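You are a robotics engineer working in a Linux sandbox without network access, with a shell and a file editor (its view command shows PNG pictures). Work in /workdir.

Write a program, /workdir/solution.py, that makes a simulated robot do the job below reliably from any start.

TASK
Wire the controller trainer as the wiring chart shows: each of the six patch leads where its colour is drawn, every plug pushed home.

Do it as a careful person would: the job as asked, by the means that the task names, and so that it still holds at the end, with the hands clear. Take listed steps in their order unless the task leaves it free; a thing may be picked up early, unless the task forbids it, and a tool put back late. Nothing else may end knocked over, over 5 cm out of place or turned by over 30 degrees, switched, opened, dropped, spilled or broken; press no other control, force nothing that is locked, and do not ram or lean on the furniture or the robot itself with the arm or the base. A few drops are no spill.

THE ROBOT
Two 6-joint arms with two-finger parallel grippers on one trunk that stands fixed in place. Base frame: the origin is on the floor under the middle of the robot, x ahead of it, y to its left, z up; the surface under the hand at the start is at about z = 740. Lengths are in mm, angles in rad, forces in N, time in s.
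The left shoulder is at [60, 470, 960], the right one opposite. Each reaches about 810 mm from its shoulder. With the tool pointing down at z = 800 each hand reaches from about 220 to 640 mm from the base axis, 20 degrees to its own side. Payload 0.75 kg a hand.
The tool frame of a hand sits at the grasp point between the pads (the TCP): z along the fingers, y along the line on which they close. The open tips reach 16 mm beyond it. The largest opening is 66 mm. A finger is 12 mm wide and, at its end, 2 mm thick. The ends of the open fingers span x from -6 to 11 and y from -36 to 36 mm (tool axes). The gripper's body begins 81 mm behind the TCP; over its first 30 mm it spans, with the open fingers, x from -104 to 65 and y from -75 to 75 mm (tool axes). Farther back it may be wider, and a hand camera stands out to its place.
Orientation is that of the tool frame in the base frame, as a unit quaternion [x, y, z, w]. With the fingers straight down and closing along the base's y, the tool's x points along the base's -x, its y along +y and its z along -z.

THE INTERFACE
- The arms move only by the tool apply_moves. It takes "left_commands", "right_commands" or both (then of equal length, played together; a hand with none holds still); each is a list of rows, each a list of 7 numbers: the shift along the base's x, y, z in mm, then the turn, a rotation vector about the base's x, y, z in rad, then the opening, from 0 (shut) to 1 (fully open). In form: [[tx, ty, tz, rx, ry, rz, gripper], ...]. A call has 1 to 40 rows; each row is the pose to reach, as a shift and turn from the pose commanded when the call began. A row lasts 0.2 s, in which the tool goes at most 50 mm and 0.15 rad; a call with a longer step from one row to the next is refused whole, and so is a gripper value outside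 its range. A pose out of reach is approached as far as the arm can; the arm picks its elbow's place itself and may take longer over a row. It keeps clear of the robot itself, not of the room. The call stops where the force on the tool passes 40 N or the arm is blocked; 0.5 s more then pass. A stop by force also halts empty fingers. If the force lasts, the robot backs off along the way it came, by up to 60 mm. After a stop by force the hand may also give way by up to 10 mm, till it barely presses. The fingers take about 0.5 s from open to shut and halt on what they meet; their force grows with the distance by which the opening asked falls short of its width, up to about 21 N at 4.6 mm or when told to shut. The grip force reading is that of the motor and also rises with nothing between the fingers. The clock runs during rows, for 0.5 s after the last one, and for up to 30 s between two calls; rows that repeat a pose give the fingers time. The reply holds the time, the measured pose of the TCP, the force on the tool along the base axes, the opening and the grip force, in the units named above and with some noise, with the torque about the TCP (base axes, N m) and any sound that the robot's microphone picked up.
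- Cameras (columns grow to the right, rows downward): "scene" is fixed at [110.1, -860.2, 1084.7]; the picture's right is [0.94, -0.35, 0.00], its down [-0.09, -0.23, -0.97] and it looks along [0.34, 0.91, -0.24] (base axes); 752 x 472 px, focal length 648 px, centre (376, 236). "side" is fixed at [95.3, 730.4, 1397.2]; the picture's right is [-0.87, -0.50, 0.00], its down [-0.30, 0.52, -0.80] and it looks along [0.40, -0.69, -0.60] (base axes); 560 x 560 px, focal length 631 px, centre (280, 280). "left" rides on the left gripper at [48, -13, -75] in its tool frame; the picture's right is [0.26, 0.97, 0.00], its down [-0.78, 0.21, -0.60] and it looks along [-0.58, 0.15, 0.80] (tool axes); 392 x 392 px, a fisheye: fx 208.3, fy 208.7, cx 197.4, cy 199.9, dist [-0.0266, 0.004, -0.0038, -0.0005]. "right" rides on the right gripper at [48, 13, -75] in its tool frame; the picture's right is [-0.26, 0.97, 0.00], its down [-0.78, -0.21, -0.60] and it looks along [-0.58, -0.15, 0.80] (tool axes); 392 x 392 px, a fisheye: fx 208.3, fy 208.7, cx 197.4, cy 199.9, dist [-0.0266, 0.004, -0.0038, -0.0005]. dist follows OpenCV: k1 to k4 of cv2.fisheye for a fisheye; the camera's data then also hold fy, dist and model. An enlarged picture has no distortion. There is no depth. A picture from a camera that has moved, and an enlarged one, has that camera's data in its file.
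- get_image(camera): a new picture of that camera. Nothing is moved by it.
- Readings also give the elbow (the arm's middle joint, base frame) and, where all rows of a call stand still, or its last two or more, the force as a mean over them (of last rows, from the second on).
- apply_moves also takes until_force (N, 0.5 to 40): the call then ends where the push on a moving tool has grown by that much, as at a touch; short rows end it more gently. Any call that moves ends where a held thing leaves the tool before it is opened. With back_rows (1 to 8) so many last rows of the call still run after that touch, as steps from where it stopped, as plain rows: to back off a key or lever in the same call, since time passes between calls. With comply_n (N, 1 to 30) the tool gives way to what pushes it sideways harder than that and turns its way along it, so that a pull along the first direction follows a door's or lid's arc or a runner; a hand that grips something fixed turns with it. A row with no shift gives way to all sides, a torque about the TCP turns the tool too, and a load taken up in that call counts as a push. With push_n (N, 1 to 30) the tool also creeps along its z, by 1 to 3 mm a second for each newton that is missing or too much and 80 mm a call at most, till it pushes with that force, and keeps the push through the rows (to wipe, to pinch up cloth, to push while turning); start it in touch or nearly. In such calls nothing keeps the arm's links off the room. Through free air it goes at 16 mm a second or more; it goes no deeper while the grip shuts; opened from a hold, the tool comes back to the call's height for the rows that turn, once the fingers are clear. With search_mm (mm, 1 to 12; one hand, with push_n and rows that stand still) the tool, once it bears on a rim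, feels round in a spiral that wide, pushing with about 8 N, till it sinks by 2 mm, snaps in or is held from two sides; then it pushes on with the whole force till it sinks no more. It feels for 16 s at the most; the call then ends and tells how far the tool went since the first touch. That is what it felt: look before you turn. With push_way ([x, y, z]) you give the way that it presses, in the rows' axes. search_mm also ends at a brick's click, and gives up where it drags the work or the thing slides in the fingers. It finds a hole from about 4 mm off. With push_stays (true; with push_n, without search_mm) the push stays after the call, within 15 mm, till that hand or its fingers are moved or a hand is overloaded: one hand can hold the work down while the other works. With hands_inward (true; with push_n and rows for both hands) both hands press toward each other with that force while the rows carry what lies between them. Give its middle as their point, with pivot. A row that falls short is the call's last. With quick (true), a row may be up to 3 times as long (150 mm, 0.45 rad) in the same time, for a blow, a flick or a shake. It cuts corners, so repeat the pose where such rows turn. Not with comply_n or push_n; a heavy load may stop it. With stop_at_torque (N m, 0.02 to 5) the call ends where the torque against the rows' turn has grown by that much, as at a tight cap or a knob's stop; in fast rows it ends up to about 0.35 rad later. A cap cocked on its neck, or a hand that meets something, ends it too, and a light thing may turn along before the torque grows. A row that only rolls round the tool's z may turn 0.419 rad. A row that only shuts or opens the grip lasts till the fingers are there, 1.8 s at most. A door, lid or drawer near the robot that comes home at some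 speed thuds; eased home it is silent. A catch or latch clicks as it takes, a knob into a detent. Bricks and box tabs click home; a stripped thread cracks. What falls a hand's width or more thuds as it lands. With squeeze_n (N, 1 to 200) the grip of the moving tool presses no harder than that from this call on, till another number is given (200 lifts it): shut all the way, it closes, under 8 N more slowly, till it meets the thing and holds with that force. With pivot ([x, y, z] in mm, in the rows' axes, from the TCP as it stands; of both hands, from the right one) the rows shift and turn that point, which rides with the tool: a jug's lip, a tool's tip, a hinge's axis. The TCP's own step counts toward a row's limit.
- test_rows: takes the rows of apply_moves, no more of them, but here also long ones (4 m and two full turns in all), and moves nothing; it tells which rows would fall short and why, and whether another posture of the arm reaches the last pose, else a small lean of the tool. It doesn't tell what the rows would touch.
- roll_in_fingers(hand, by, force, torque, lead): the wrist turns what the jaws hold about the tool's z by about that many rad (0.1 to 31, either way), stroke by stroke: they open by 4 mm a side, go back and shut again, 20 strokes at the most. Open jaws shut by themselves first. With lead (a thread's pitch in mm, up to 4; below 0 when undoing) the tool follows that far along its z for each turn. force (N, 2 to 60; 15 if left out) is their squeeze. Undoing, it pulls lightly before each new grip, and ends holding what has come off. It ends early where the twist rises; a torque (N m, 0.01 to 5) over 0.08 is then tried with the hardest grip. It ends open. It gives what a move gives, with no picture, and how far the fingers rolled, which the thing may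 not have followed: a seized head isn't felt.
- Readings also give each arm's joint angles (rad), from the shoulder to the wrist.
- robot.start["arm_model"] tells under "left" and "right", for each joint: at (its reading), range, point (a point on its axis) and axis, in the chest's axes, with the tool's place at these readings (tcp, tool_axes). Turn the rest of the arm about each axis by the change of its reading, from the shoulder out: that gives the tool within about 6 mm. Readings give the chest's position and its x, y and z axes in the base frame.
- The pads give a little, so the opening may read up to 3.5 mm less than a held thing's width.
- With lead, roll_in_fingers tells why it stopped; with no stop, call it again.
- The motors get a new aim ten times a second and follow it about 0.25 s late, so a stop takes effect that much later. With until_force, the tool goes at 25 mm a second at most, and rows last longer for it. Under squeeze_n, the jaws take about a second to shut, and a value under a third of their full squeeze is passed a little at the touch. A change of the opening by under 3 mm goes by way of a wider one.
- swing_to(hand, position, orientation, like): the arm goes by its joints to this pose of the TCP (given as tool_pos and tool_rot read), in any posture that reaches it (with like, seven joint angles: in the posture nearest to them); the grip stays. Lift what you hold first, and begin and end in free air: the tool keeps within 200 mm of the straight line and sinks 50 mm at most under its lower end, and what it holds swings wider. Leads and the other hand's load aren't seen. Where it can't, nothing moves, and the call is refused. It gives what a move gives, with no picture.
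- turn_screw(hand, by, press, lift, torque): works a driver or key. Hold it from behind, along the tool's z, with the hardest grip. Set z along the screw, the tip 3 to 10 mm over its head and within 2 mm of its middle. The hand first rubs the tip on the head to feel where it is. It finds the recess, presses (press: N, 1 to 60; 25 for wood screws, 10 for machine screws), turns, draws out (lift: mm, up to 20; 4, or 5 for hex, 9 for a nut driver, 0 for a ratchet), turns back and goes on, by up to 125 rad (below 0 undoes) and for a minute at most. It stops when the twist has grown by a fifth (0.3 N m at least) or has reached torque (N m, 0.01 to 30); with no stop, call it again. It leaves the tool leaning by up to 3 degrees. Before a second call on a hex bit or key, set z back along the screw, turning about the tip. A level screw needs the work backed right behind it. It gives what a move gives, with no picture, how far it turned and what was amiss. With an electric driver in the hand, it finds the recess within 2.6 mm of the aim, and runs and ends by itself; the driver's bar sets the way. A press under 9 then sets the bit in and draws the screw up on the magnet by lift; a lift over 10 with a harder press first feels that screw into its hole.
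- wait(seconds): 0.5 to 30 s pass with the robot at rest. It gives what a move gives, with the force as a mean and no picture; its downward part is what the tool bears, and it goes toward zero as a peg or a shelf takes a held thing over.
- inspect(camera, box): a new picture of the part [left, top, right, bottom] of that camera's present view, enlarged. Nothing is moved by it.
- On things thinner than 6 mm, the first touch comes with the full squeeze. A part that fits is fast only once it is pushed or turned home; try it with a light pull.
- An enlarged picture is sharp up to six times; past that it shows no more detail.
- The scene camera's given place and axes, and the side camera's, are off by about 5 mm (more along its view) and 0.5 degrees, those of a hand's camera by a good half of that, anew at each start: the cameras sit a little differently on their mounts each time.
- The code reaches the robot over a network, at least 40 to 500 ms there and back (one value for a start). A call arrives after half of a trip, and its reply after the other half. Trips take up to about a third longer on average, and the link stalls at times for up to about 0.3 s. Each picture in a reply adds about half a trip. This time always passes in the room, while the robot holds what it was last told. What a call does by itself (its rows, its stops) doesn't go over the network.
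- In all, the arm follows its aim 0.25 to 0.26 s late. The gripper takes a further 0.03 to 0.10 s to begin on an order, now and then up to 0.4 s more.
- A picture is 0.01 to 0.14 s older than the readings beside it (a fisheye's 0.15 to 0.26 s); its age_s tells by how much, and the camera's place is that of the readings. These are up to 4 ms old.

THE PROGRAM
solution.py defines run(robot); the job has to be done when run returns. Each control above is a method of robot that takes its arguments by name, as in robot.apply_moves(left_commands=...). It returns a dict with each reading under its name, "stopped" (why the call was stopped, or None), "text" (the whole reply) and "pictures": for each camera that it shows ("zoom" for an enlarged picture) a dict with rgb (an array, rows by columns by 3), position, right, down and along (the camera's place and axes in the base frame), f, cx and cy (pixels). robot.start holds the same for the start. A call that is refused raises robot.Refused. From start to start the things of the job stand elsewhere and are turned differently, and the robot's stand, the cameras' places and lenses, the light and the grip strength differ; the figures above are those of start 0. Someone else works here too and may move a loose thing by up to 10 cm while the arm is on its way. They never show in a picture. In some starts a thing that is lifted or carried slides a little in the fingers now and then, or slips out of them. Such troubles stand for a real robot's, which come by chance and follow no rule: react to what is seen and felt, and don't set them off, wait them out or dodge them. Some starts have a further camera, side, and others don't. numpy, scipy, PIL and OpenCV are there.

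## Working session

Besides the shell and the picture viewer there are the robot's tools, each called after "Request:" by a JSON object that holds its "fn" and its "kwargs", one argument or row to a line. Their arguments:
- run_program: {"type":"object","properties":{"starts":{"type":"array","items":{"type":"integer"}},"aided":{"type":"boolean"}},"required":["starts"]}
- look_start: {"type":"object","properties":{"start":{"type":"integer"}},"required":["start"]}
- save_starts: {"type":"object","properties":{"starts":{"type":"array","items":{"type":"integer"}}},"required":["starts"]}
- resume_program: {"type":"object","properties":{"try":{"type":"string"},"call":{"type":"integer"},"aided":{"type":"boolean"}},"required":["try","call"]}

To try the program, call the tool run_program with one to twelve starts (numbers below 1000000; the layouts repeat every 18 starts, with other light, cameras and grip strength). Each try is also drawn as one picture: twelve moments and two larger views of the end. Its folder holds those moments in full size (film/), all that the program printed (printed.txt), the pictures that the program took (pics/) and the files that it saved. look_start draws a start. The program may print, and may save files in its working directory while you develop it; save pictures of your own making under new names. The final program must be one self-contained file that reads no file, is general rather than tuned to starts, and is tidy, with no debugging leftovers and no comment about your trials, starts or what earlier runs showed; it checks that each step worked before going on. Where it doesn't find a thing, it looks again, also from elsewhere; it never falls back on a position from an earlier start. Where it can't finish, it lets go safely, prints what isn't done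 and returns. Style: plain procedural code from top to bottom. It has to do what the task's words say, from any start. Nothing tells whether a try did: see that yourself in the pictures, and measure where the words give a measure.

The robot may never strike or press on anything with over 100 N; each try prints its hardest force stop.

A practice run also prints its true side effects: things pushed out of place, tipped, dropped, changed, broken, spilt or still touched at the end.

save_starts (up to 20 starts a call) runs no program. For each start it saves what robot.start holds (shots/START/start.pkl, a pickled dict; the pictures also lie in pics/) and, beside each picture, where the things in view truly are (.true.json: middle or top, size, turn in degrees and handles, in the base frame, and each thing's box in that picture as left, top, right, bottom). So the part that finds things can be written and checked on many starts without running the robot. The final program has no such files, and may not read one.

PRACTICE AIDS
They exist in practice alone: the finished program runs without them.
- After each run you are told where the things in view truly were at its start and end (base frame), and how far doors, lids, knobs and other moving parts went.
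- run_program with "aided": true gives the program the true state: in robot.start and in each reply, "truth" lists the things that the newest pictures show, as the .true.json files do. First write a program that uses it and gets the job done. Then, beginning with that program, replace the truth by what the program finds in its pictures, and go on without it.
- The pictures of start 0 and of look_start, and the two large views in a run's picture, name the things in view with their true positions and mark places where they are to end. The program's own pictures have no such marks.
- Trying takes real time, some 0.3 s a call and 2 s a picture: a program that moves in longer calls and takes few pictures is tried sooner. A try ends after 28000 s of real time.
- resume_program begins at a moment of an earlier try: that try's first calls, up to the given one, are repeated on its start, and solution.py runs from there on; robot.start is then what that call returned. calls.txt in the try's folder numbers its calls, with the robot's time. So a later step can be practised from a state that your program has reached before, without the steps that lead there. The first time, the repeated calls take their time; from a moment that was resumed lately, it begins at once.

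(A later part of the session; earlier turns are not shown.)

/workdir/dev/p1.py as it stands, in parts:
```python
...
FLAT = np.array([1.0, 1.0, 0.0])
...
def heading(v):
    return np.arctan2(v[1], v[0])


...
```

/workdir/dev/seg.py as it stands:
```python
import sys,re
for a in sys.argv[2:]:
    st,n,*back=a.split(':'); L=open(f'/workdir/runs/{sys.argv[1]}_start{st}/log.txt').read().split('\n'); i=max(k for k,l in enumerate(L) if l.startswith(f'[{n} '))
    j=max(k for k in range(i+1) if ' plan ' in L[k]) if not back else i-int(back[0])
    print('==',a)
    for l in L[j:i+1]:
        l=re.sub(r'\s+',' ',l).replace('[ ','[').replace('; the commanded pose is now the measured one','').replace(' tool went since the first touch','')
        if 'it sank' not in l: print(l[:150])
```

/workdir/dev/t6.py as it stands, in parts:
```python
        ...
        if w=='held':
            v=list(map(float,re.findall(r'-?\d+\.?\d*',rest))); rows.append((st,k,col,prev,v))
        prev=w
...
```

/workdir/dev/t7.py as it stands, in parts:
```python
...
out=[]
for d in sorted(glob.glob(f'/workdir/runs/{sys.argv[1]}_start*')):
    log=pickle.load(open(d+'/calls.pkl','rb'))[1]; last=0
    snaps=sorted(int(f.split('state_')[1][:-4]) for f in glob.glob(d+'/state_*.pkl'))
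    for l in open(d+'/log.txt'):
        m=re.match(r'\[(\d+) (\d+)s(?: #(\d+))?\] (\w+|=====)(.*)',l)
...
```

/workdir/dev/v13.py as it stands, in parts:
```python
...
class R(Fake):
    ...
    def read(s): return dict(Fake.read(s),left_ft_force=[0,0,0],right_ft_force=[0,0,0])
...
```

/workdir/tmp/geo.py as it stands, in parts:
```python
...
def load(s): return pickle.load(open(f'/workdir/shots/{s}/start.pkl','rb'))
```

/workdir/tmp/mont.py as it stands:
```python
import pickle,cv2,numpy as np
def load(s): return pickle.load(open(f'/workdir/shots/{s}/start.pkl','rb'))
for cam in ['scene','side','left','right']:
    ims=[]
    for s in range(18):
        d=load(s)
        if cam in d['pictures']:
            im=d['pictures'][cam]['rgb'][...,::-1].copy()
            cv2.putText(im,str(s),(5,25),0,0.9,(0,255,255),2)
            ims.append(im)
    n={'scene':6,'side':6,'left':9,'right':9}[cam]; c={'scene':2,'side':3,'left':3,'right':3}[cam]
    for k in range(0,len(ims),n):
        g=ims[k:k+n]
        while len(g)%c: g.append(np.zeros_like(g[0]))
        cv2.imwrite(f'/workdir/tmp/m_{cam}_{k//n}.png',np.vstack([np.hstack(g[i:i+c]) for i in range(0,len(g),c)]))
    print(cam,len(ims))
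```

```bash
cd /workdir/dev; for s in 31 32 34; do python brief.py 019_start$s; done
```

```text
== 019_start31
 61 +215s surveyed: 
 97 +65s yellow 0 1: c c P2(c1.0 s-86 l) c c G10.9 kSNAP
 119 +44s yellow 1 1: c P8(c6.9 s0 l) Ml90>417,204@0 c14 c G10.9
 156 +61s yellow 2 2: c P8(c2.5 s0 l) c c DOWN[0.3,0.0,4.8] G10.9 kSNAP
 200 +83s black 0 3: c c P3(c1.8 s-45 r) c c G10.9 kSNAP
 221 +41s black 1 3: c P7(c5.8 s0 r) Mr90>356,-111@-40 c c G10.9
 233 +27s black 2 3: c P7(c1.3 s0 l) c-10 regraspNone 1.4585954069635112
 269 +64s black 3 4: c P7(c3.7 s0 r) c c G10.9 kSNAP
 293 +50s blue 0 4: c c P1(c1.3 s58 l) Ml90>340,169@-100 c c G10.9
 349 +82s blue 1 5: c c P1(c0.2 s-21 l) c c !309the_force_on_the_tool_ G10.9 kmiss kmiss kSNAP
 368 +40s blue 2 5: x70 c P9(c5.4 s0 l) Ml90>341,169@-100 c c DOWN[3.7,0.0,15.8] lost25.7
 390 +49s blue 3 5: c P9(c5.6 s0 l) Ml90>340,168@-100 c c G10.9
 426 +57s blue 4 6: x78 c P9(c2.2 s0 l) c c G10.9 kSNAP
 455 +56s white 0 6: c x90..x92 c P4(c0.6 s98 r) Mr90>514,-232@-20 c c G10.9
 497 +65s white 1 7: c x97 x98 c P4(c0.5 s-33 r) c c G10.9 kSNAP
 517 +40s white 2 7: c P11(c3.3 s0 r) Mr90>382,-149@-40 c c G10.9
 553 +57s white 3 8: c P11(c2.1 s0 r) c c G10.9 kSNAP
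 577 +52s red 0 8: c c Mr115>332,-74@100 c c G10.9
 603 +55s red 1 8: c c Ml115>490,264@0 c c G10.9
 719 +161s red 2 9: c c P0(c0.3 s-85 l) c c G10.9 kmiss kmiss kmiss kmiss kmiss kmiss kmiss kSNAP
 736 +39s red 3 9: c P6(c3.7 s0 l) Ml115>368,273@60 c c DOWN[-4.4,1.5,16.0] lost19.9
 760 +49s red 4 9: c P6(c3.9 s0 l) Ml65>367,273@60 c c G10.9
 883 +164s red 5 10: c13 P6(c2.0 s0 l) c15 c16 G10.9 kmiss kmiss kmiss kmiss kmiss kmiss kmiss kmiss kSNAP
 912 +65s green 0 10: c c Ml65>316,45@-80 c c G10.9
 937 +55s green 1 10: c c Mr90>514,-232@0 c c G10.9
 969 +68s green 2 10: 
 1001 +73s green 3 10: 
 1034 +75s green 4 10: 
 1067 +74s green 5 10: 
 1100 +79s green 6 10: 
 1133 +76s green 7 10: 
 1166 +76s green 8 10: 
 1199 +76s green 9 10: 
   T(0,-0,0deg,2.2,0.74)
== 019_start32
 59 +205s surveyed: 
 96 +69s yellow 0 1: c c P2(c1.4 s-82 l) c c G10.9 kSNAP
 167 +106s yellow 1 2: c P8(c3.1 s0 l) c9 c9 G10.9 kmiss kmiss kmiss kmiss kSNAP
 206 +77s black 0 3: c c P3(c2.6 s-23 r) c c G11.3 kSNAP
 226 +43s black 1 3: c P7(c5.9 s0 r) Mr90>511,-302@60 c c G11.5
 260 +56s black 2 4: c P7(c2.2 s0 r) c c G10.7 kSNAP
 284 +50s blue 0 4: c c P1(c0.8 s118 l) Ml90>345,166@60 c c G10.7
 309 +45s blue 1 4: x60 x61 c c P1(c0.5 s6 l) Ml90>306,106@80 c c G10.9
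 347 +65s blue 2 5: c c P1(c0.6 s-7 l) c c G10.9 kSNAP
 368 +52s blue 3 5: c P9(c5.8 s0 r) Ml90>345,166@60 c c G10.9
 410 +78s blue 4 6: c P9(c1.5 s0 r) c c G10.7 kSNAP
 438 +54s white 0 6: c x90..x92 c P4(c0.8 s95 r) Mr90>290,-215@100 c c G10.9
 498 +91s white 1 7: c x97..x99 c P4(c0.2 s-20 r) c c G10.7 kjam kSNAP
 550 +76s white 2 8: x110..x118 c P11(c2.7 s0 r) c c G10.7 kSNAP
 582 +74s red 0 8: c c15 Mr90>286,65@80 c15 c13 G10.7
 634 +128s red 1 8: c x134 Ml90>345,166@60 c c-14 G10.9
 653 +35s red 2 8: c c P0(c2.9 s-47 l) c c DOWN[-1.2,1.8,5.8] G0.0 lost0.0
 696 +82s red 3 9: c c P0(c3.9 s-60 l) c c G10.9 kSNAP
 717 +50s red 4 9: c P6(c4.5 s0 l) Ml90>345,166@60 c c G11.5
 740 +63s red 5 9: c P6(cinf s0 N) Ml90>346,116@-80 c c G11.3
 767 +57s red 6 9: x158 x159 c11 P6(c5.5 s0 l) Ml90>286,65@-100 c c G11.5
 813 +96s red 7 9: x163..x165 c P6(c3.6 s0 l) c c G10.9 Ml51>506,118@-100
 838 +49s red 8 9: T(9,-32,-12deg,1.0,0.17) T(-72,111,-9deg,1.7,0.21) T(-98,-55,-11deg,1.6,0.24) c P6(c2.2 s0 l) c c G0.0 lost0.0
 887 +99s red 9 9: T(7,-36,9deg,0.7,0.18) T(-71,111,-9deg,1.9,0.21) T(-77,70,-10deg,2.0,0.22) c P6(c0.2 s0 l) c c G11.5 Ml51>345,166@-100
 935 +98s red 10 9: T(9,-31,-11deg,1.0,0.16) T(-74,12,16deg,1.0,0.14) T(-85,28,-10deg,2.0,0.22) c P6(c0.2 s0 l) c c G10.9 Ml51>306,145@-100
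 961 +50s red 11 9: T(6,-56,-13deg,0.7,0.16) T(-78,70,-9deg,1.9,0.2) T(-85,28,-10deg,1.8,0.22) x220 c unplug0 1.0 0.0
 1009 +96s red 12 9: T(0,-31,-21deg,0.8,0.12) T(-71,111,-9deg,1.9,0.2) T(-78,69,-10deg,2.0,0.22) x227 c P6(c1.0 s0 l) c c G11.3 Ml51>506,118@-100
 1118 +192s red 13 9: T(-3,42,-2deg,1.1,0.1) T(-74,12,16deg,1.1,0.13) T(-71,111,-10deg,1.9,0.21) c P6(c2.2 s0 l) c c G11.5 kjam kjam kjam kjam kjam Ml51>346,141@-80
 1147 +61s green 0 9: T(-40,90,10deg,1.2,0.12) T(-72,111,-10deg,2.0,0.22) T(-106,128,14deg,1.3,0.13) c c Ml90>287,25@-80 c c G10.9 !1142the_force_on_the_tool_
   T(9,-52,-2deg,0.8,0.1) T(-71,110,-10deg,1.9,0.21) T(-92,92,11deg,1.3,0.2) T(27,-62,3deg,0.4,0.31) T(-76,114,-5deg,1.1,0.23) T(-134,119,14deg,1.1,0.26) T(0,-29,-10deg,1.7,0.16) T(-133,117,11deg,1.7,0.24) T(-65,108,-12deg,1.7,0.22)
== 019_start34
 55 +190s surveyed: 
 94 +72s yellow 0 1: c c P2(c0.9 s-89 l) c c G11.1 kSNAP
 115 +51s yellow 1 1: c22 P8(c3.3 s0 l) Ml90>479,242@0 c24 c25 G11.4
 135 +37s yellow 2 1: c P8(c4.6 s0 l) Ml90>399,243@20 c c9 G11.1
 171 +59s yellow 3 2: c12 P8(c0.3 s0 l) c12 c13 G11.1 kSNAP
 213 +82s black 0 3: c c P3(c1.4 s-98 r) c c G11.1 kSNAP
 233 +45s black 1 3: c P7(c7.6 s0 r) Mr90>396,-177@20 c x39 DOWN[2.7,-1.2,4.7] !228the_held_thing_left_th G0.0 lost0.0
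 255 +46s black 2 3: c P7(cinf s0 N) Mr90>396,-177@20 x42 x43 G11.2 !250the_held_thing_left_th lost0.0
 278 +49s black 3 3: c P7(cinf s0 N) Mr115>316,-152@-40 x46 x47 G11.2
 300 +40s black 4 3: c P7(c5.3 s0 l) Mr90>276,-127@-80 c c G11.1
 336 +67s black 5 4: c P7(c2.6 s0 l) c c G11.4 kSNAP
 362 +55s blue 0 4: c c P1(c0.2 s58 l) Ml90>398,293@20 c c G11.2
 402 +71s blue 1 5: c c P1(c0.3 s-15 l) c c G11.1 kSNAP
 424 +48s blue 2 5: c P9(c3.9 s0 l) Ml90>318,269@60 c c G11.1
 457 +58s blue 3 6: c10 P9(c2.3 s0 l) c c G11.6 kSNAP
 489 +66s white 0 6: c x89..x92 c P4(c1.5 s110 r) Mr90>397,-202@20 c c G11.1
 530 +72s white 1 7: c x97..x99 c P4(c0.5 s-27 r) c c G11.1 kSNAP
 567 +68s white 2 8: c P11(c1.8 s0 r) c c G11.1 kSNAP
 597 +78s red 0 8: c x120 c Mr65>277,-128@100 c c G11.1
 622 +58s red 1 8: c c Ml115>358,292@40 c c G11.1
 670 +101s red 2 8: c Ml90>398,242@-20 c c G11.2
 705 +75s red 3 8: 
 738 +74s red 4 8: 
 771 +75s red 5 8: 
 804 +75s red 6 8: 
 837 +75s red 7 8: 
 870 +73s red 8 8: 
 903 +75s red 9 8: 
 936 +75s red 10 8: 
 969 +73s red 11 8: 
 1002 +74s red 12 8: 
 1035 +73s red 13 8: 
 1059 +54s green 0 8: c c Ml90>257,34@-40 c c G11.1
 1084 +55s green 1 8: c c Mr130>436,-228@-20 c c G11.1
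   T(0,-0,-0deg,1.9,0.68)
```

```bash
cd /workdir/dev; cat mont.py; ls /workdir/runs/019_start31/dbg | grep shot | tail -30; python seg.py 019 31:937:25; python seg.py 019 34:670:45
```

```text
import cv2,glob,numpy as np,pickle,sys
from p3 import *
ims=[]
for a in sys.argv[2:]:
    s,k=a.split(':'); run=f'/workdir/runs/{sys.argv[1]}_start{s}'
    if k.isdigit():
        view,plug,panel=pickle.load(open(f'{run}/dbg/{int(k):03d}.pkl','rb')); im=view['rgb'][...,::-1].copy(); P=[]
        if plug is not None: P=plug_outline(*plug,view['place'],57)[0][::2]
        if panel is not None: P=np.vstack([panel[0]+around(q,9)@panel[1].T for q in SOCKETS])
        for p in (project(view,P) if len(P) else []): cv2.circle(im,tuple(np.clip(p,-999,999).astype(int)),1,(255,0,255),-1)
    else:
        im=cv2.imread(sorted(glob.glob(f'{run}/dbg/shot*{k}*'))[-1]); h,w=im.shape[:2]; im=cv2.resize(im,(392,int(392*h/w)),interpolation=cv2.INTER_AREA)[:392]; im=np.vstack([im,np.zeros((392-len(im),392,3),np.uint8)])
    cv2.putText(im,a,(3,14),0,.5,(0,255,255),1); ims.append(im)
while len(ims)%4 and len(ims)>4: ims.append(ims[0]*0)
cv2.imwrite('/workdir/tmp/a.png',np.vstack([np.hstack(ims[i:i+4]) for i in range(0,len(ims),4)]))
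shot_0717_scene_red2.jpg
shot_0718_side_red2.jpg
shot_0734_scene_red3.jpg
shot_0735_side_red3.jpg
shot_0758_scene_red4.jpg
shot_0759_side_red4.jpg
shot_0881_scene_red5.jpg
shot_0882_side_red5.jpg
shot_0910_scene_green0.jpg
shot_0911_side_green0.jpg
shot_0935_scene_green1.jpg
shot_0936_side_green1.jpg
shot_0967_scene_green2.jpg
shot_0968_side_green2.jpg
shot_0999_scene_green3.jpg
shot_1000_side_green3.jpg
shot_1032_scene_green4.jpg
shot_1033_side_green4.jpg
shot_1065_scene_green5.jpg
shot_1066_side_green5.jpg
shot_1098_scene_green6.jpg
shot_1099_side_green6.jpg
shot_1131_scene_green7.jpg
shot_1132_side_green7.jpg
shot_1164_scene_green8.jpg
shot_1165_side_green8.jpg
shot_1197_scene_green9.jpg
shot_1198_side_green9.jpg
shot_1208_scene_end.jpg
shot_1209_side_end.jpg
== 31:937:25
[870 1598s] aim 8 [0.6 -0.7 6.1]
[871 1600s] aim 5 [-0.3 -1.4 6. ]
[872 1602s] aim 4 [-0.1 -0.7 6.2]
[878 1611s] peck SNAP [-0.4 -0.2 -13.5] 10.9 drift [0. -0. -0.1] NOTE [0.7, 0.9, -1.0] NOTE (10, [-1.3, 1.0, -6.0]) NOTE (0, [-1.0, 0.8, -5.9]) NOTE (
[883 1616s] ===== red 5 10
[885 1624s #211] tracked [0.7 -0.1 0.6] [0.4 0. -0.1] 6.2 0.77
[887 1626s #212] tracked [-0.2 0.3 0.7] [0.3 -0.1 0.1] 5.3 0.72
[890 1631s #213] confirm green 0.94 [636.2 273.2 745. ] 6.0 pitch 1.0 slid -0.0
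[893 1633s #214] confirm green 0.93 [599. 310.9 744.8] 6.0 pitch 0.0 slid 0.0
[893 1633s] move left [65. 180. 0. 0.] [316.3 44.7 744.8] -80.0 []
[897 1644s #215] confirm green 0.99 [636.4 273.4 745. ] 6.0 pitch 0.0 slid -1.7
[899 1646s #216] confirm green 0.99 [636.2 273.2 745.1] 6.0 pitch 1.0 slid -1.9
[902 1653s] down [1.3 0.2 1.9] [-0. 0.3 -0.2] [-7.4, 2.9, 5.0] grasp [65. 180. 0. 0.] 0 pinch 0 NOTE 0.3 NOTE 4.5 NOTE 4.2
[903 1654s] grip 10.9 [30.5 -0. 24.8] 65.0
[907 1675s] laid 10.9 [314.9 46.7 748.3]
[912 1681s] ===== green 0 10
[915 1684s #217] confirm green 0.99 [315. 47.8 745.3] -73.0 pitch 2.0 slid 0.3
[918 1689s #218] confirm green 0.95 [520. 286.1 745.5] 31.0 pitch 2.0 slid 0.3
[918 1689s] tow right
[918 1689s] move right [90. 180. 0. 0.] [513.7 -232.1 744.8] 0.0 [[346.0, 8.0, 844.0], [371.0, -180.0, 844.0], [430.0, -493.0, 959.0]]
[923 1707s #219] confirm green 0.88 [314.5 49.2 745.3] -73.0 pitch 2.0 slid -0.1
[925 1709s #220] confirm green 0.9 [314.4 49.2 745.3] -73.0 pitch 2.0 slid -0.3
[927 1714s] down [0.7 0.1 3.4] [0.2 0. -0.2] [0.9, -1.3, 11.1] grasp [90. 180. 0. 0.] 0 pinch 0 NOTE 4.0 NOTE 5.4
[928 1716s] grip 10.9 [36.1 0. 13.1] 90.0
[932 1731s] laid 10.9 [513.3 -231.2 744.5]
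[937 1736s] ===== green 1 10
== 34:670:45
[539 1130s #111] confirm white 0.89 [369.7 -167. 746. ] -157.0 pitch 1.0 slid -0.9
[542 1137s] down [-0.8 -0.1 0.6] [-0.1 -0.2 0.1] [-4.4, -3.1, 4.6] grasp [56. 180. 0. -19.] 0 pinch 0 NOTE 4.5 NOTE 6.2 NOTE 2.7
[543 1138s] grip 11.1 [30.5 -0. 30.6] 56.0
[545 1140s #112] held 0.48 0.8 [32.1 0.3 30.5] 56.4 1.0 24
[545 1140s] bearing right 11 0.2 128.0
[548 1151s #113] socket 1.0 4.2 [-0.3 -0.5 0.7] [-0.1 0.2 -0. ]
[549 1151s #114] held 0.8 0.74 [32.2 0.4 30.6] 56.4 1.2 24
[551 1154s #115] socket 1.0 3.7 [-0.4 0. 0.7] [0.1 0.2 0.2]
[552 1154s #116] held 0.69 0.77 [32.1 0.4 30.5] 56.4 1.5 24
[554 1157s #117] socket 1.0 3.2 [-0.3 0. 0.8] [-0.1 0. 0.2]
[554 1157s] aim 8 [0.6 1. 7.8]
[555 1159s] aim 5 [-0.3 1.7 4.8]
[556 1161s] aim 4 [0. 0. 3.]
[562 1170s] peck SNAP [-0.8 0.7 -13.8] 11.1 drift [0. 0. 0.] NOTE [-0.3, 0.3, -2.7] NOTE (7, [-0.5, -0.4, -4.7]) NOTE (0, [-0.4, -0.3, -4.8]) NOTE (13
[567 1176s] ===== white 2 8
[569 1184s #118] tracked [-0.1 -0.8 5.4] [-2.9 0.6 0.1] 3.8 0.74
[572 1188s #119] confirm red 0.94 [580.2 -183.1 745.9] 20.0 pitch 1.0 slid 0.3
[573 1188s #120] confirm red 0.62 [607. -219.5 746. ] -161.0 pitch 1.0 slid 0.2
[576 1192s #121] confirm red 0.94 [617.3 -216. 745.9] 19.0 pitch 1.0 slid 0.2
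[576 1192s] move right [65. 180. 0. 0.] [277.1 -127.7 745.7] 100.0 []
[581 1215s #122] confirm red 0.95 [580.9 -183.9 745.7] 19.0 pitch 0.0 slid 0.4
[583 1217s #123] confirm red 0.93 [580.8 -183.9 745.8] 19.0 pitch 0.0 slid -0.0
[587 1226s] down [0.6 -0.3 0.7] [-0. 0.4 0.2] [3.0, 2.4, 0.9] grasp [65. 180. 0. 0.] 0 pinch 0 NOTE 2.2 NOTE 2.1 NOTE 2.9 NOTE 2.8
[588 1227s] grip 11.1 [31.2 -0. 25.5] 65.0
[592 1248s] laid 11.1 [275.9 -131.1 749.5]
[597 1254s] ===== red 0 8
[600 1257s #124] confirm red 0.94 [275.8 -132. 745.8] 93.0 pitch 0.0 slid 0.2
[603 1262s #125] confirm red 0.93 [568.5 -226.3 746.2] -6.0 pitch 2.0 slid 0.3
[603 1262s] tow left
[603 1262s] move left [115. 180. 0. 10.] [357.7 292.2 745.7] 40.0 [[262.0, 32.0, 845.0], [263.0, 222.0, 845.0], [400.0, 552.0, 960.0]]
[608 1280s #126] confirm red 0.77 [276.1 -130.9 745.7] 93.0 pitch 0.0 slid 0.5
[610 1283s #127] confirm red 0.73 [276.1 -131.1 745.8] 93.0 pitch 0.0 slid 0.9
[612 1288s] down [-0.3 -0.1 0.2] [-0.1 -0.2 -0.2] [0.0, -0.1, 0.2] grasp [115. 180. 0. 10.] 0 pinch 0 NOTE 0.6 NOTE 2.2
[613 1289s] grip 11.1 [33.4 0. -2.3] 115.0
[617 1306s] laid 11.1 [357.2 293.3 749.9]
[622 1312s] ===== red 1 8
[625 1316s #128] confirm red 0.99 [343.8 288.7 745.9] 33.0 pitch 1.0 slid 0.4
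[653 1377s] trouble 1 [np.False_]
[653 1377s] tow left
[653 1377s] move left [90. 0. 0. 0.] [397.6 242.1 745.7] -20.0 [[400.0, 552.0, 960.0]]
[657 1386s #129] confirm red 1.0 [343.7 288.8 745.8] 33.0 pitch -0.0 slid 0.3
[659 1388s #130] confirm red 0.98 [344.2 288.5 745.9] 33.0 pitch -1.0 slid 0.4
[661 1393s] down [-0.3 -0.5 0.4] [0.3 -0.2 0.2] [-1.5, 1.2, 6.2] grasp [90. 0. 0. 0.] 0 pinch 0 NOTE 1.5 NOTE 2.5
[662 1395s] grip 11.2 [-34.2 -0. 10.2] -90.0
[665 1407s] laid 11.1 [397.3 240.6 749.1]
[670 1413s] ===== red 2 8
```

```bash
cd /workdir/dev; python mont.py 019 31:scene_green0 31:side_green0 31:scene_green1 31:side_green1 34:scene_red0 34:scene_red1 34:scene_red2 34:scene_red3; ls ../runs/019_start34/dbg | grep shot | grep red | head; ls ../runs/019_start31; cat calls.py
```

```text
shot_0595_scene_red0.jpg
shot_0596_side_red0.jpg
shot_0620_scene_red1.jpg
shot_0621_side_red1.jpg
shot_0668_scene_red2.jpg
shot_0669_side_red2.jpg
shot_0703_scene_red3.jpg
shot_0704_side_red3.jpg
shot_0736_scene_red4.jpg
shot_0737_side_red4.jpg
calls.pkl
calls.txt
dbg
film
film.png
log.txt
pics
printed.txt
solution.py
state_1001.pkl
state_1034.pkl
state_1067.pkl
state_1100.pkl
state_1133.pkl
state_1166.pkl
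state_119.pkl
state_1199.pkl
state_156.pkl
state_200.pkl
state_221.pkl
state_233.pkl
state_269.pkl
state_293.pkl
state_349.pkl
state_368.pkl
state_390.pkl
state_426.pkl
state_455.pkl
state_497.pkl
state_517.pkl
state_553.pkl
state_577.pkl
state_603.pkl
state_61.pkl
state_719.pkl
state_736.pkl
state_760.pkl
state_883.pkl
state_912.pkl
state_937.pkl
state_969.pkl
state_97.pkl
import sys,pickle,glob
from p1 import *
np.set_printoptions(precision=2,suppress=True,linewidth=220)
st,log=pickle.load(open(glob.glob(f'/workdir/runs/{sys.argv[1]}*')[0]+'/calls.pkl','rb'))
for i in range(int(sys.argv[2])-1,int(sys.argv[3])):
    name,kw,r=log[i]
    if 'left_tool_pos' not in r: continue
    h='left' if 'left_commands' in kw else 'right'; state['reading']=r; rows=np.array(kw.get(h+'_commands',[[0]*7]))
    print(i+1,h[0],len(rows),rows[-1,:3].round(),read_pose(h)[0].round(),read_joints(h),np.round(r[h+'_ft_force']),r[h+'_gripper_width'],[x[:230] for x in r['text'].split('\n') if not x.startswith(('left_','right_','chest','time_s','left joints','right joints'))])
```

View /workdir/tmp/a.png

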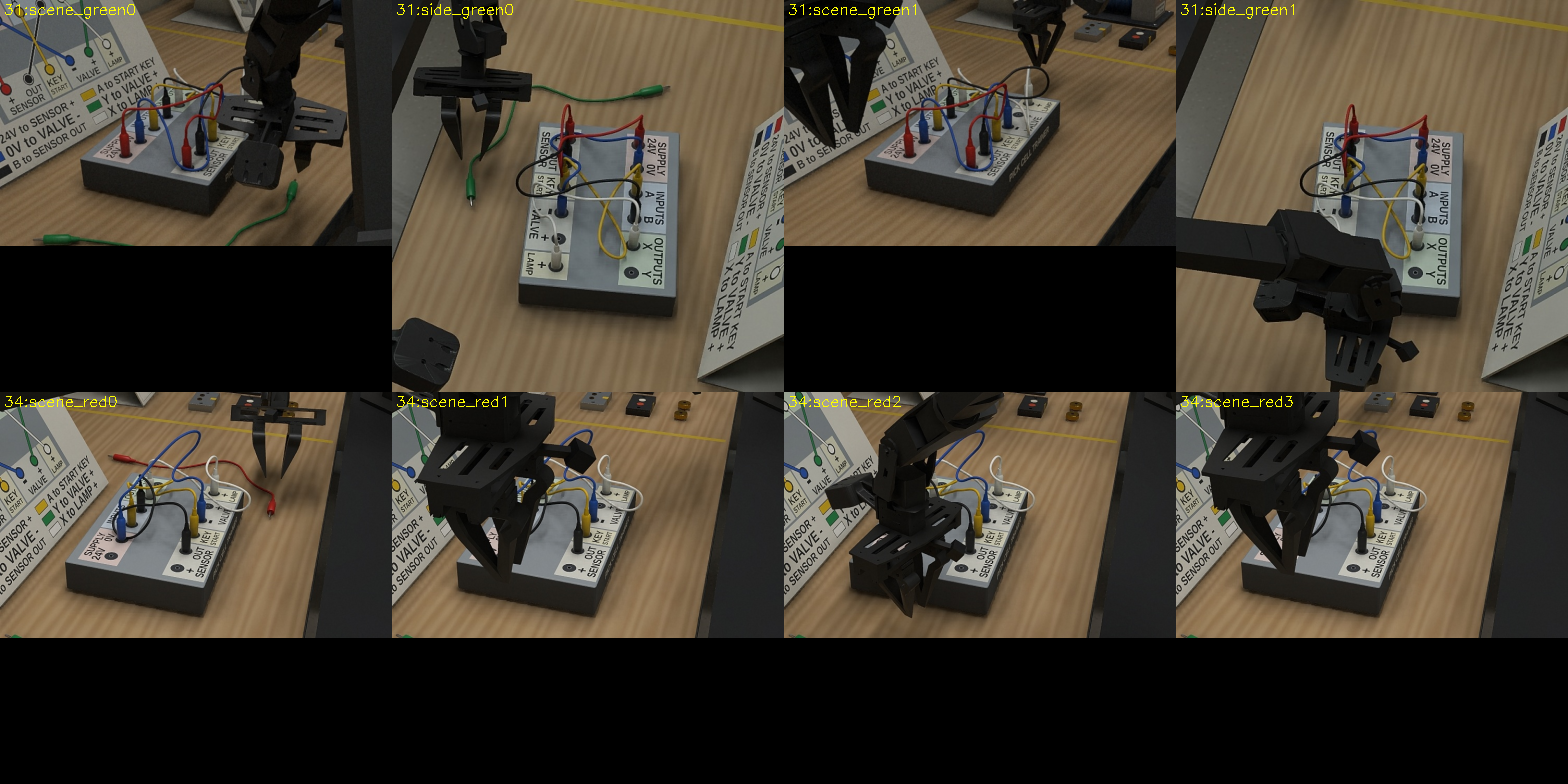

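```bash
cd /workdir/dev; cat > tr.py <<'E'
import sys,pickle,glob
from p1 import *
np.set_printoptions(precision=0,suppress=True,linewidth=220)
st,log=pickle.load(open(f'/workdir/runs/{sys.argv[1]}/calls.pkl','rb'))
col=sys.argv[2]
for i in range(int(sys.argv[3])-1,int(sys.argv[4])):
    name,kw,r=log[i]
    h='left' if 'left_commands' in kw else 'right' if 'right_commands' in kw else None
    T=[t for t in r.get('truth',[]) if col in t['name']]
    s=' '.join(f"{np.array(t.get('middle',t.get('centre',t.get('top'))))}" for t in T)
    print(i+1,name[:5],h and h[0],h and len(kw[h+'_commands']),h and np.array(r[h+'_tool_pos']),h and np.array(r[h+'_ft_force']),h and r[h+'_gripper_width'],r.get('heard',''),r.get('stopped') or '',s)
E
python - <<'E'
import pickle
st,log=pickle.load(open('/workdir/runs/019_start31/calls.pkl','rb'))
print(log[930][2]['truth'][:3])
E
```

```text
[{'name': 'red patch lead', 'centre': [452.0, 74.0, 850.0], 'corners': [[426.0, 125.0, 848.0], [436.0, 14.0, 857.0], [438.0, 14.0, 849.0], [519.0, 133.0, 831.0]], 'top_z': 872.0}, {'name': 'red plug', 'centre': [520.0, 133.0, 805.0], 'size': [12.0, 12.0, 57.0], 'yaw': 18.0, 'tilt': 0, 'foot_top_z': [776.0, 833.0]}, {'name': 'red plug', 'centre': [428.0, 122.0, 805.0], 'size': [12.0, 12.0, 57.0], 'yaw': -128.0, 'tilt': 1, 'foot_top_z': [776.0, 834.0]}]
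```

```bash
cd /workdir/dev; sed -i "s/t.get('middle',t.get('centre',t.get('top')))/t['centre']/" tr.py; python tr.py 019_start31 green 926 940;  python tr.py 019_start34 red 612 624; python tr.py 019_start34 red 660 672
```

```text
926 apply r 8 [314.  49. 765.] [-3. -7.  2.] 25.7   [368. 202. 743.] [520. 283. 746.] [311.  43. 746.]
927 apply r 8 [313.  48. 758.] [ 1. -1. 11.] 26.5   [368. 202. 743.] [520. 283. 746.] [311.  43. 746.]
928 apply r 2 [313.  50. 758.] [ 0. -1.  6.] 10.9   [368. 202. 743.] [520. 283. 746.] [312.  44. 746.]
929 apply r 8 [312.  47. 794.] [-1. -0. -1.] 10.9   [367. 198. 753.] [520. 283. 746.] [311.  41. 783.]
930 apply r 40 [ 504. -233.  806.] [1. 0. 2.] 10.9   [ 336. -297.  760.] [ 213. -355.  656.] [ 510. -232.  796.]
931 apply r 2 [ 504. -233.  806.] [-2. -1. -1.] 10.9   [ 336. -297.  759.] [ 213. -352.  655.] [ 510. -232.  796.]
932 apply r 11 [ 505. -235.  757.] [-3. -0.  0.] 10.9   [ 334. -297.  741.] [ 212. -347.  651.] [ 511. -235.  748.]
933 apply r 2 [ 505. -235.  757.] [-2. -1. -0.] 23.0   [ 232. -267.  640.] [ 251. -257.  450.] [ 330. -269.  749.]
934 apply r 10 [ 505. -236.  804.] [ 2.  2. -2.] 23.0 thud, thud  [ 299. -153.    6.] [ 203. -248.    6.] [ 446. -219.    8.]
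935 inspe None None None None None   [ 299. -153.    6.] [ 203. -248.    6.] [ 446. -219.    8.]
936 inspe None None None None None   [ 299. -153.    6.] [ 203. -248.    6.] [ 446. -219.    8.]
937 wait None None None None None   [ 299. -153.    6.] [ 203. -248.    6.] [ 446. -219.    8.]
938 apply r 14 [ 503. -231.  960.] [ 2.  1. -1.] 23.0   [ 299. -153.    6.] [ 203. -248.    6.] [ 446. -219.    8.]
939 inspe None None None None None   [ 299. -153.    6.] [ 203. -248.    6.] [ 446. -219.    8.]
940 apply r 10 [ 352. -195.  963.] [1. 2. 0.] 23.0   [ 299. -153.    6.] [ 203. -248.    6.] [ 446. -219.    8.]
612 apply l 7 [ 274. -134.  758.] [ 0. -0.  0.] 26.2   [ 394. -233.  743.] [ 277. -129.  746.] [ 571. -228.  746.]
613 apply l 2 [ 274. -134.  758.] [ 0. -1.  1.] 11.1   [ 396. -233.  743.] [ 275. -130.  746.] [ 571. -228.  746.]
614 apply l 8 [ 273. -133.  801.] [-0. -1. -1.] 11.1   [ 394. -229.  753.] [ 273. -128.  789.] [ 571. -228.  746.]
615 apply l 40 [358. 288. 851.] [ 0. -0.  2.] 11.1   [227. 272. 737.] [360. 289. 840.] [187. 252. 561.]
616 apply l 6 [357. 287. 817.] [-2.  1.  1.] 11.1   [223. 258. 715.] [360. 289. 805.] [183. 253. 539.]
617 apply l 12 [357. 292. 761.] [ 0.  0. -0.] 11.1   [218. 259. 693.] [360. 294. 750.] [181. 255. 527.]
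618 apply l 2 [357. 292. 761.] [ 1. -1. -1.] 23.1   [208. 264. 683.] [346. 289. 746.] [181. 260. 508.]
619 apply l 10 [369. 302. 808.] [-2. -0. -2.] 23.1   [208. 264. 683.] [346. 289. 746.] [181. 261. 508.]
620 inspe None None None None None   [208. 264. 683.] [346. 289. 746.] [181. 261. 508.]
621 inspe None None None None None   [208. 264. 683.] [346. 289. 746.] [181. 261. 508.]
622 wait None None None None None   [208. 264. 683.] [346. 289. 746.] [181. 261. 508.]
623 apply l 18 [316. 262. 959.] [-0.  0. -0.] 23.1   [208. 264. 683.] [346. 289. 746.] [181. 261. 508.]
624 inspe None None None None None   [208. 264. 683.] [346. 289. 746.] [181. 261. 508.]
660 apply l 8 [342. 285. 761.] [-1. -0. -0.] 26.2   [208. 264. 683.] [346. 289. 746.] [181. 261. 508.]
661 apply l 6 [341. 284. 756.] [-2.  1.  6.] 26.5   [208. 264. 683.] [346. 289. 746.] [181. 261. 508.]
662 apply l 2 [341. 285. 756.] [-2.  3.  7.] 11.2   [208. 264. 682.] [346. 290. 746.] [180. 262. 509.]
663 apply l 8 [342. 284. 808.] [-1.  0. -2.] 11.1   [214. 265. 701.] [347. 289. 798.] [184. 265. 518.]
664 apply l 31 [393. 243. 794.] [-1.  0. -1.] 11.1   [243. 332. 743.] [399. 243. 784.] [172. 381. 597.]
665 apply l 9 [394. 240. 759.] [ 0. -0. -1.] 11.1   [243. 327. 728.] [400. 240. 749.] [171. 369. 592.]
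666 apply l 2 [394. 240. 759.] [ 1. -1. -0.] 23.1   [142. 266. 441.] [151. 305. 626.] [166. 241. 249.]
667 apply l 10 [394. 240. 809.] [ 0.  0. -1.] 23.1 thud, thud  [ 55. 258.  25.] [145. 292.   6.] [173. 268.   9.]
668 inspe None None None None None   [ 55. 258.  25.] [145. 292.   6.] [173. 268.   9.]
669 inspe None None None None None   [ 55. 258.  25.] [145. 292.   6.] [173. 268.   9.]
670 wait None None None None None   [ 55. 258.  25.] [145. 292.   6.] [173. 268.   9.]
671 apply l 14 [356. 244. 958.] [-0. -0. -0.] 23.1   [ 55. 258.  25.] [145. 292.   6.] [173. 268.   9.]
672 inspe None None None None None   [ 55. 258.  25.] [145. 292.   6.] [173. 268.   9.]
```

```bash
cd /workdir/dev; cat > t10.py <<'E'
import sys,pickle,glob,re
from p1 import *
np.set_printoptions(precision=0,suppress=True,linewidth=220)
for d in sorted(glob.glob(f'/workdir/runs/{sys.argv[1]}_start*')):
    st,log=pickle.load(open(d+'/calls.pkl','rb'))
    S=pickle.load(open(sorted(glob.glob(d+'/state_*.pkl'),key=lambda f:int(f.split('_')[-1][:-4]))[0],'rb'))
    m,ax=S['panel']; print('==',d[-2:],m,np.degrees(heading(ax[:,0])).round())
    L=open(d+'/log.txt').read().split('\n'); tow=False; mv=None
    for l in L:
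        n=re.match(r'\[(\d+)',l)
        if not n: continue
        n=int(n.group(1))
        if '] tow' in l: tow=True
        if '] move' in l: mv=n; ml=l
        if '=====' in l:
            col=l.split()[3]
            if mv and col in('red','green') and 'None' not in ml:
                def P(k):
                    while not log[k][2].get('truth'): k-=1
                    return [np.array(t['centre'])-m*FLAT for t in log[k][2]['truth'] if t['name']==col+' plug']
                a,b=P(mv-1),P(n-1)
                v=re.findall(r'-?\d+\.?\d*',ml.split('move')[1])
                if all(p[2]<780 for p in a) or tow: print('TOW' if tow else '   ',col,mv,[p[:2] for p in a].__repr__().replace('array',''),'->',[p for p in b].__repr__().replace('array',''),'head',v[7])
            mv=None; tow=False
E
python t10.py 019 | sed 's/[()]//g; s/\.//g; s/  */ /g'
```

```text
== 18 [478 15 787] 50
 red 605 [[ -31, -266], [ 5, -293]] -> [[-163, -92, 746], [ 9, -283, 746]] head 1000
TOW red 629 [[-163, -92], [ 9, -283]] -> [[-23, 233, 746], [-110, 206, 746]] head 00
 green 761 [[ 32, 263], [ 58, 221]] -> [[-176, 26, 746], [ -1, 220, 746]] head -1000
TOW green 782 [[-176, 26], [ -1, 220]] -> [[ -27, -237, 746], [-120, -316, 746]] head 00
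== 20 [477 -21 789] 20
 red 569 [[-114, -290], [ -70, -311]] -> [[-169, -83, 746], [ -54, -303, 746]] head 1000
TOW red 592 [[-169, -83], [ -54, -303]] -> [[-14, 199, 747], [-111, 216, 746]] head 00
 green 775 [[ 7, 273], [ 40, 251]] -> [[-44, 225, 746], [-172, 3, 746]] head -800
TOW green 800 [[-44, 225], [-172, 3]] -> [[ -86, -316, 746], [ -44, -259, 747]] head -200
== 22 [391 78 792] 40
 red 468 [[ -31, -272], [ -14, -317]] -> [[-111, -206, 746], [ -11, -318, 746]] head 1000
TOW red 489 [[-111, -206], [ -11, -318]] -> [[ 52, 267, 746], [-70, 232, 746]] head 200
 green 614 [[-23, 305], [ -9, 258]] -> [[-83, 174, 746], [-135, -130, 746]] head -400
TOW green 637 [[-83, 174], [-135, -130]] -> [[ -50, -232, 746], [ -27, -266, 746]] head -200
== 24 [401 27 789] 50
 red 604 [[ 126, -275], [ 146, -320]] -> [[-141, -91, 746], [ 51, -295, 746]] head 400
TOW red 627 [[-141, -91], [ 51, -295]] -> [[ 51, 264, 746], [-79, 228, 746]] head 200
 green 751 [[130, 293], [128, 244]] -> [[ 36, 195, 746], [-151, 11, 746]] head -200
TOW green 778 [[ 36, 195], [-151, 11]] -> [[ -65, -288, 746], [ 88, -255, 746]] head 00
== 27 [398 13 789] -40
 red 788 [[ -33, -251], [ 4, -283]] -> [[-144, 51, 747], [ -68, -199, 746]] head 200
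TOW red 811 [[-144, 51], [ -68, -199]] -> [[ 1, 212, 747], [-76, 198, 746]] head -200
 green 971 [[-11, 286], [ 28, 262]] -> [[-19, 272, 746], [-122, 132, 746]] head -1000
TOW green 993 [[-19, 272], [-122, 132]] -> [[ -82, -256, 746], [ 55, -264, 746]] head 00
== 28 [446 12 789] 00
 red 742 [[ 32, -261], [ 62, -300]] -> [[-168, -40, 746], [ 18, -279, 746]] head 600
TOW red 765 [[-168, -40], [ 18, -279]] -> [[ 24, 209, 746], [-84, 268, 748]] head -800
TOW red 847 [[ 50, 176], [ 39, 109]] -> [[ 3, 222, 746], [ 58, 268, 750]] head 00
 green 1062 [[-48, 298], [-16, 263]] -> [[-120, 192, 746], [-174, -158, 746]] head -800
TOW green 1090 [[-120, 192], [-174, -158]] -> [[ -66, -223, 746], [ 75, -248, 751]] head 00
== 30 [ 488 -138 790] -30
 red 869 [[ 49, -270], [ 74, -313]] -> [[-171, 164, 747], [ -75, -154, 746]] head 800
TOW red 899 [[-171, 164], [ -75, -154]] -> [[-34, 273, 747], [-83, 286, 746]] head 200
 green 1115 [[ 44, 227], [ 79, 192]] -> [[-177, 169, 748], [ 48, 198, 746]] head -800
TOW green 1143 [[-177, 169], [ 48, 198]] -> [[ -48, -248, 747], [ -48, -435, 746]] head 1000
== 31 [490 27 789] 70
 red 559 [[ -50, -260], [ -30, -305]] -> [[-161, -104, 746], [ -26, -302, 746]] head 1000
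TOW red 583 [[-161, -104], [ -26, -302]] -> [[-11, 233, 748], [-58, 253, 746]] head 00
 green 893 [[109, 279], [146, 241]] -> [[ 30, 256, 746], [-179, 16, 746]] head -800
TOW green 918 [[ 30, 256], [-179, 16]] -> [[-287, -275, 6], [ -44, -246, 8]] head 00
== 32 [438 -93 791] 10
 red 562 [[ 65, -220], [ 153, -190]] -> [[-141, 130, 746], [125, -46, 762]] head 800
TOW red 616 [[-141, 130], [125, -46]] -> [[-92, 268, 746], [ -7, 259, 746]] head 600
 green 1130 [[ 88, 334], [132, 311]] -> [[ 73, 348, 746], [-149, 117, 796]] head -800
== 33 [410 20 789] -80
 red 566 [[ 52, -268], [ 77, -311]] -> [[-145, 25, 747], [ -69, -161, 746]] head 200
TOW red 592 [[-145, 25], [ -69, -161]] -> [[107, 252, 746], [-68, 213, 750]] head 00
 green 715 [[-50, 277], [ -4, 256]] -> [[-63, 291, 746], [-132, 98, 746]] head -1000
TOW green 739 [[-63, 291], [-132, 98]] -> [[-106, -294, 746], [ 45, -269, 746]] head -200
== 34 [407 33 790] -00
 red 576 [[ 175, -217], [ 212, -250]] -> [[-130, -162, 746], [ 164, -261, 746]] head 1000
TOW red 603 [[-130, -162], [ 164, -261]] -> [[-61, 256, 746], [-226, 228, 508]] head 400
TOW red 653 [[-61, 256], [-226, 228]] -> [[-262, 259, 6], [-234, 235, 9]] head -200
 green 1042 [[ 98, 300], [110, 252]] -> [[-154, -4, 749], [ 37, 217, 746]] head -400
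TOW green 1065 [[-154, -4], [ 37, 217]] -> [[ 32, -259, 746], [ -74, -185, 746]] head -200
== 35 [466 22 790] 40
 red 695 [[ 67, -274], [ 95, -315]] -> [[-161, -89, 746], [ 81, -307, 746]] head 1000
TOW red 720 [[-161, -89], [ 81, -307]] -> [[ 14, 270, 746], [-82, 209, 746]] head 200
 green 927 [[ 46, 257], [ 84, 232]] -> [[ 33, 264, 746], [-155, 60, 748]] head -1000
TOW green 958 [[ 33, 264], [-155, 60]] -> [[-191, -323, 746], [ -25, -225, 746]] head 00
```

```bash
cd /workdir/dev; sed -e "s/col in('red','green')/col in('blue','yellow','black')/" t10.py > t11.py; python t11.py 019 | sed 's/[()]//g; s/\.//g; s/  */ /g' | grep -v == ; python t11.py 017 | sed 's/[()]//g; s/\.//g; s/  */ /g' | grep -v ==; ls ../runs | cut -d_ -f1 | uniq -c; python - <<'E'
import json,glob
print(json.load(open(glob.glob('/workdir/shots/0/pics/*scene*.true.json')[0])).__repr__()[:1500])
E
```

```text
 blue 332 [[ 88, 356], [117, 315]] -> [[ 40, 311, 747], [-147, 149, 746]] head -1000
TOW black 229 [[ -67, -170], [ 45, -21]] -> [[ -68, -273, 746], [ 86, -226, 746]] head 00
 blue 341 [[172, 411], [180, 362]] -> [[228, 386, 746], [ -4, 256, 746]] head 200
 blue 420 [[141, 332], [185, 310]] -> [[140, 334, 746], [ 89, 229, 748]] head -200
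 blue 300 [[150, 360], [142, 311]] -> [[104, 274, 746], [ 68, 269, 746]] head 00
 blue 243 [[ 24, 356], [ 56, 319]] -> [[ 21, 354, 746], [-69, 236, 746]] head 200
 blue 265 [[ 21, 354], [-69, 236]] -> [[-10, 340, 746], [-54, 267, 746]] head 600
 blue 276 [[-67, 373], [-56, 325]] -> [[-58, 372, 746], [-151, 136, 746]] head -1000
 blue 267 [[-60, 445], [-34, 403]] -> [[-64, 428, 746], [-73, 259, 746]] head 600
 blue 292 [[-64, 428], [-73, 259]] -> [[-84, 392, 746], [-119, 203, 746]] head 800
 blue 282 [[179, 404], [182, 355]] -> [[179, 404, 746], [182, 355, 746]] head 00
 blue 299 [[179, 404], [182, 355]] -> [[286, 307, 746], [ 72, 250, 746]] head 00
 blue 344 [[167, 354], [214, 334]] -> [[149, 374, 746], [ 4, 265, 746]] head 200
 black 178 [[ -73, -204], [ -32, -232]] -> [[ -77, -180, 746], [ -99, -122, 746]] head -800
 blue 365 [[-81, 379], [-58, 335]] -> [[-76, 379, 746], [-23, 263, 746]] head 200
TOW blue 446 [[36, 74], [ 2, 247]] -> [[-30, 267, 746], [ 7, 382, 746]] head 200
      1 002
      1 003
      1 004
      1 005
      1 006
      1 007
      4 008
      1 009
      4 010
      1 011
     12 012
      4 013
      1 014
      8 015
     12 016
      1 017
      1 018
     12 019
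{'time_s': 0.0, 'things': [{'name': 'red patch lead', 'centre': [368.0, -323.0, 742.0], 'corners': [[301.0, -342.0, 742.0], [314.0, -371.0, 742.0], [459.0, -290.0, 746.0], [424.0, -265.0, 746.0]], 'top_z': 746.0, 'box': [369, 385, 491, 461]}, {'name': 'red plug', 'centre': [447.0, -251.0, 746.0], 'size': [12.0, 12.0, 57.0], 'yaw': -59.0, 'tilt': 90, 'foot_top_z': [740.0, 752.0], 'box': [448, 367, 476, 388]}, {'name': 'red plug', 'centre': [483.0, -278.0, 746.0], 'size': [12.0, 12.0, 57.0], 'yaw': -62.0, 'tilt': 90, 'foot_top_z': [740.0, 752.0], 'box': [487, 372, 516, 393]}, {'name': 'blue patch lead', 'centre': [468.0, 337.0, 742.0], 'corners': [[392.0, 345.0, 742.0], [397.0, 316.0, 742.0], [568.0, 328.0, 746.0], [540.0, 368.0, 746.0]], 'top_z': 746.0, 'box': [295, 241, 383, 258]}, {'name': 'blue plug', 'centre': [566.0, 371.0, 746.0], 'size': [12.0, 12.0, 57.0], 'yaw': -84.0, 'tilt': 90, 'foot_top_z': [740.0, 752.0], 'box': [363, 236, 388, 244]}, {'name': 'blue plug', 'centre': [595.0, 330.0, 746.0], 'size': [12.0, 12.0, 57.0], 'yaw': -84.0, 'tilt': 90, 'foot_top_z': [740.0, 752.0], 'box': [383, 240, 407, 248]}, {'name': 'black patch lead', 'centre': [422.0, -152.0, 742.0], 'corners': [[353.0, -137.0, 742.0], [503.0, -210.0, 746.0], [500.0, -160.0, 746.0], [364.0, -107.0, 742.0]], 'top_z': 746.0, 'box': [350, 339, 487, 359]}, {'name': 'black plug', 'centre': [524.0, -172.0, 746.0], 'size': [12.0, 12.0, 57.0], 'yaw': -116.0, 'tilt': 90, 'foot_top_z': [740.0, 752.0], 'box': [4Traceback (most recent call last):
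  File "/workdir/dev/t11.py", line 5, in <module>
    st,log=pickle.load(open(d+'/calls.pkl','rb'))
                       ~~~~^^^^^^^^^^^^^^^^^^^^^
FileNotFoundError: [Errno 2] No such file or directory: '/workdir/runs/017_start3/calls.pkl'
```

```bash
cd /workdir/dev; cat > t12.py <<'E'
import sys,pickle,glob,re
from p1 import *
np.set_printoptions(precision=0,suppress=True,linewidth=220)
for d in sorted(glob.glob(f'/workdir/runs/{sys.argv[1]}_start*')):
    st,log=pickle.load(open(d+'/calls.pkl','rb'))
    print('==',d[-2:]); hist={}
    for i,(name,kw,r) in enumerate(log):
        for t in r.get('truth',[]):
            if t['name'].endswith('plug') and t['tilt']<12 and 800<t['centre'][2]<813:
                key=next((k for k in hist if k[0]==t['name'] and np.hypot(k[1]-t['centre'][0],k[2]-t['centre'][1])<15),(t['name'],*t['centre'][:2]))
                h=hist.setdefault(key,[]); z=int(t['centre'][2])
                if not h or h[-1][1]!=z: h.append((i+1,z))
    snaps=[i+1 for i,(n,k,r) in enumerate(log) if 'snap' in r.get('heard','')]
    for k,h in hist.items():
        if h[-1][1]>805 or len(h)>4: print(' ',k[0],h[:14],'snap',min(snaps,key=lambda s:abs(s-h[0][0])))
E
python t12.py 019
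```

```text
== 18
  red plug [(744, 812), (746, 806)] snap 746
  green plug [(885, 811), (887, 809), (888, 808), (889, 807), (892, 808), (1046, 812), (1048, 809), (1050, 808), (1051, 807), (1052, 808), (1059, 811), (1061, 809), (1062, 808), (1064, 805)] snap 832
== 20
  green plug [(926, 811), (927, 812), (928, 806)] snap 928
== 22
== 24
  black plug [(197, 812), (199, 808), (200, 805), (220, 806), (222, 807), (223, 808), (224, 810), (225, 811), (268, 807), (269, 806), (270, 808)] snap 200
  green plug [(829, 811), (831, 806)] snap 831
== 27
  blue plug [(582, 811), (584, 809), (585, 806), (586, 805), (587, 806)] snap 585
== 28
  red plug [(819, 811), (821, 806), (840, 807), (842, 808), (843, 810), (910, 812), (912, 805)] snap 821
== 30
  black plug [(228, 811), (230, 806)] snap 230
  blue plug [(313, 811), (314, 809), (315, 808), (316, 807), (322, 808)] snap 230
  blue plug [(433, 812), (435, 811), (436, 810), (437, 809), (443, 810), (488, 811), (490, 805)] snap 490
  black plug [(446, 806)] snap 490
== 31
== 32
  blue plug [(403, 809), (404, 804), (530, 805), (543, 804), (545, 805)] snap 404
  red plug [(690, 806), (691, 805), (736, 806)] snap 690
  red plug [(768, 808)] snap 690
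== 33
  red plug [(684, 812), (685, 809), (686, 807), (690, 808), (696, 811), (698, 808), (699, 807), (700, 806), (703, 807)] snap 701
== 34
  blue plug [(393, 811), (394, 812), (395, 808), (396, 806), (398, 808)] snap 396
== 35
  blue plug [(414, 811), (416, 805), (436, 806), (437, 807), (438, 808), (440, 810), (441, 811), (442, 812), (482, 811), (484, 805)] snap 416
```

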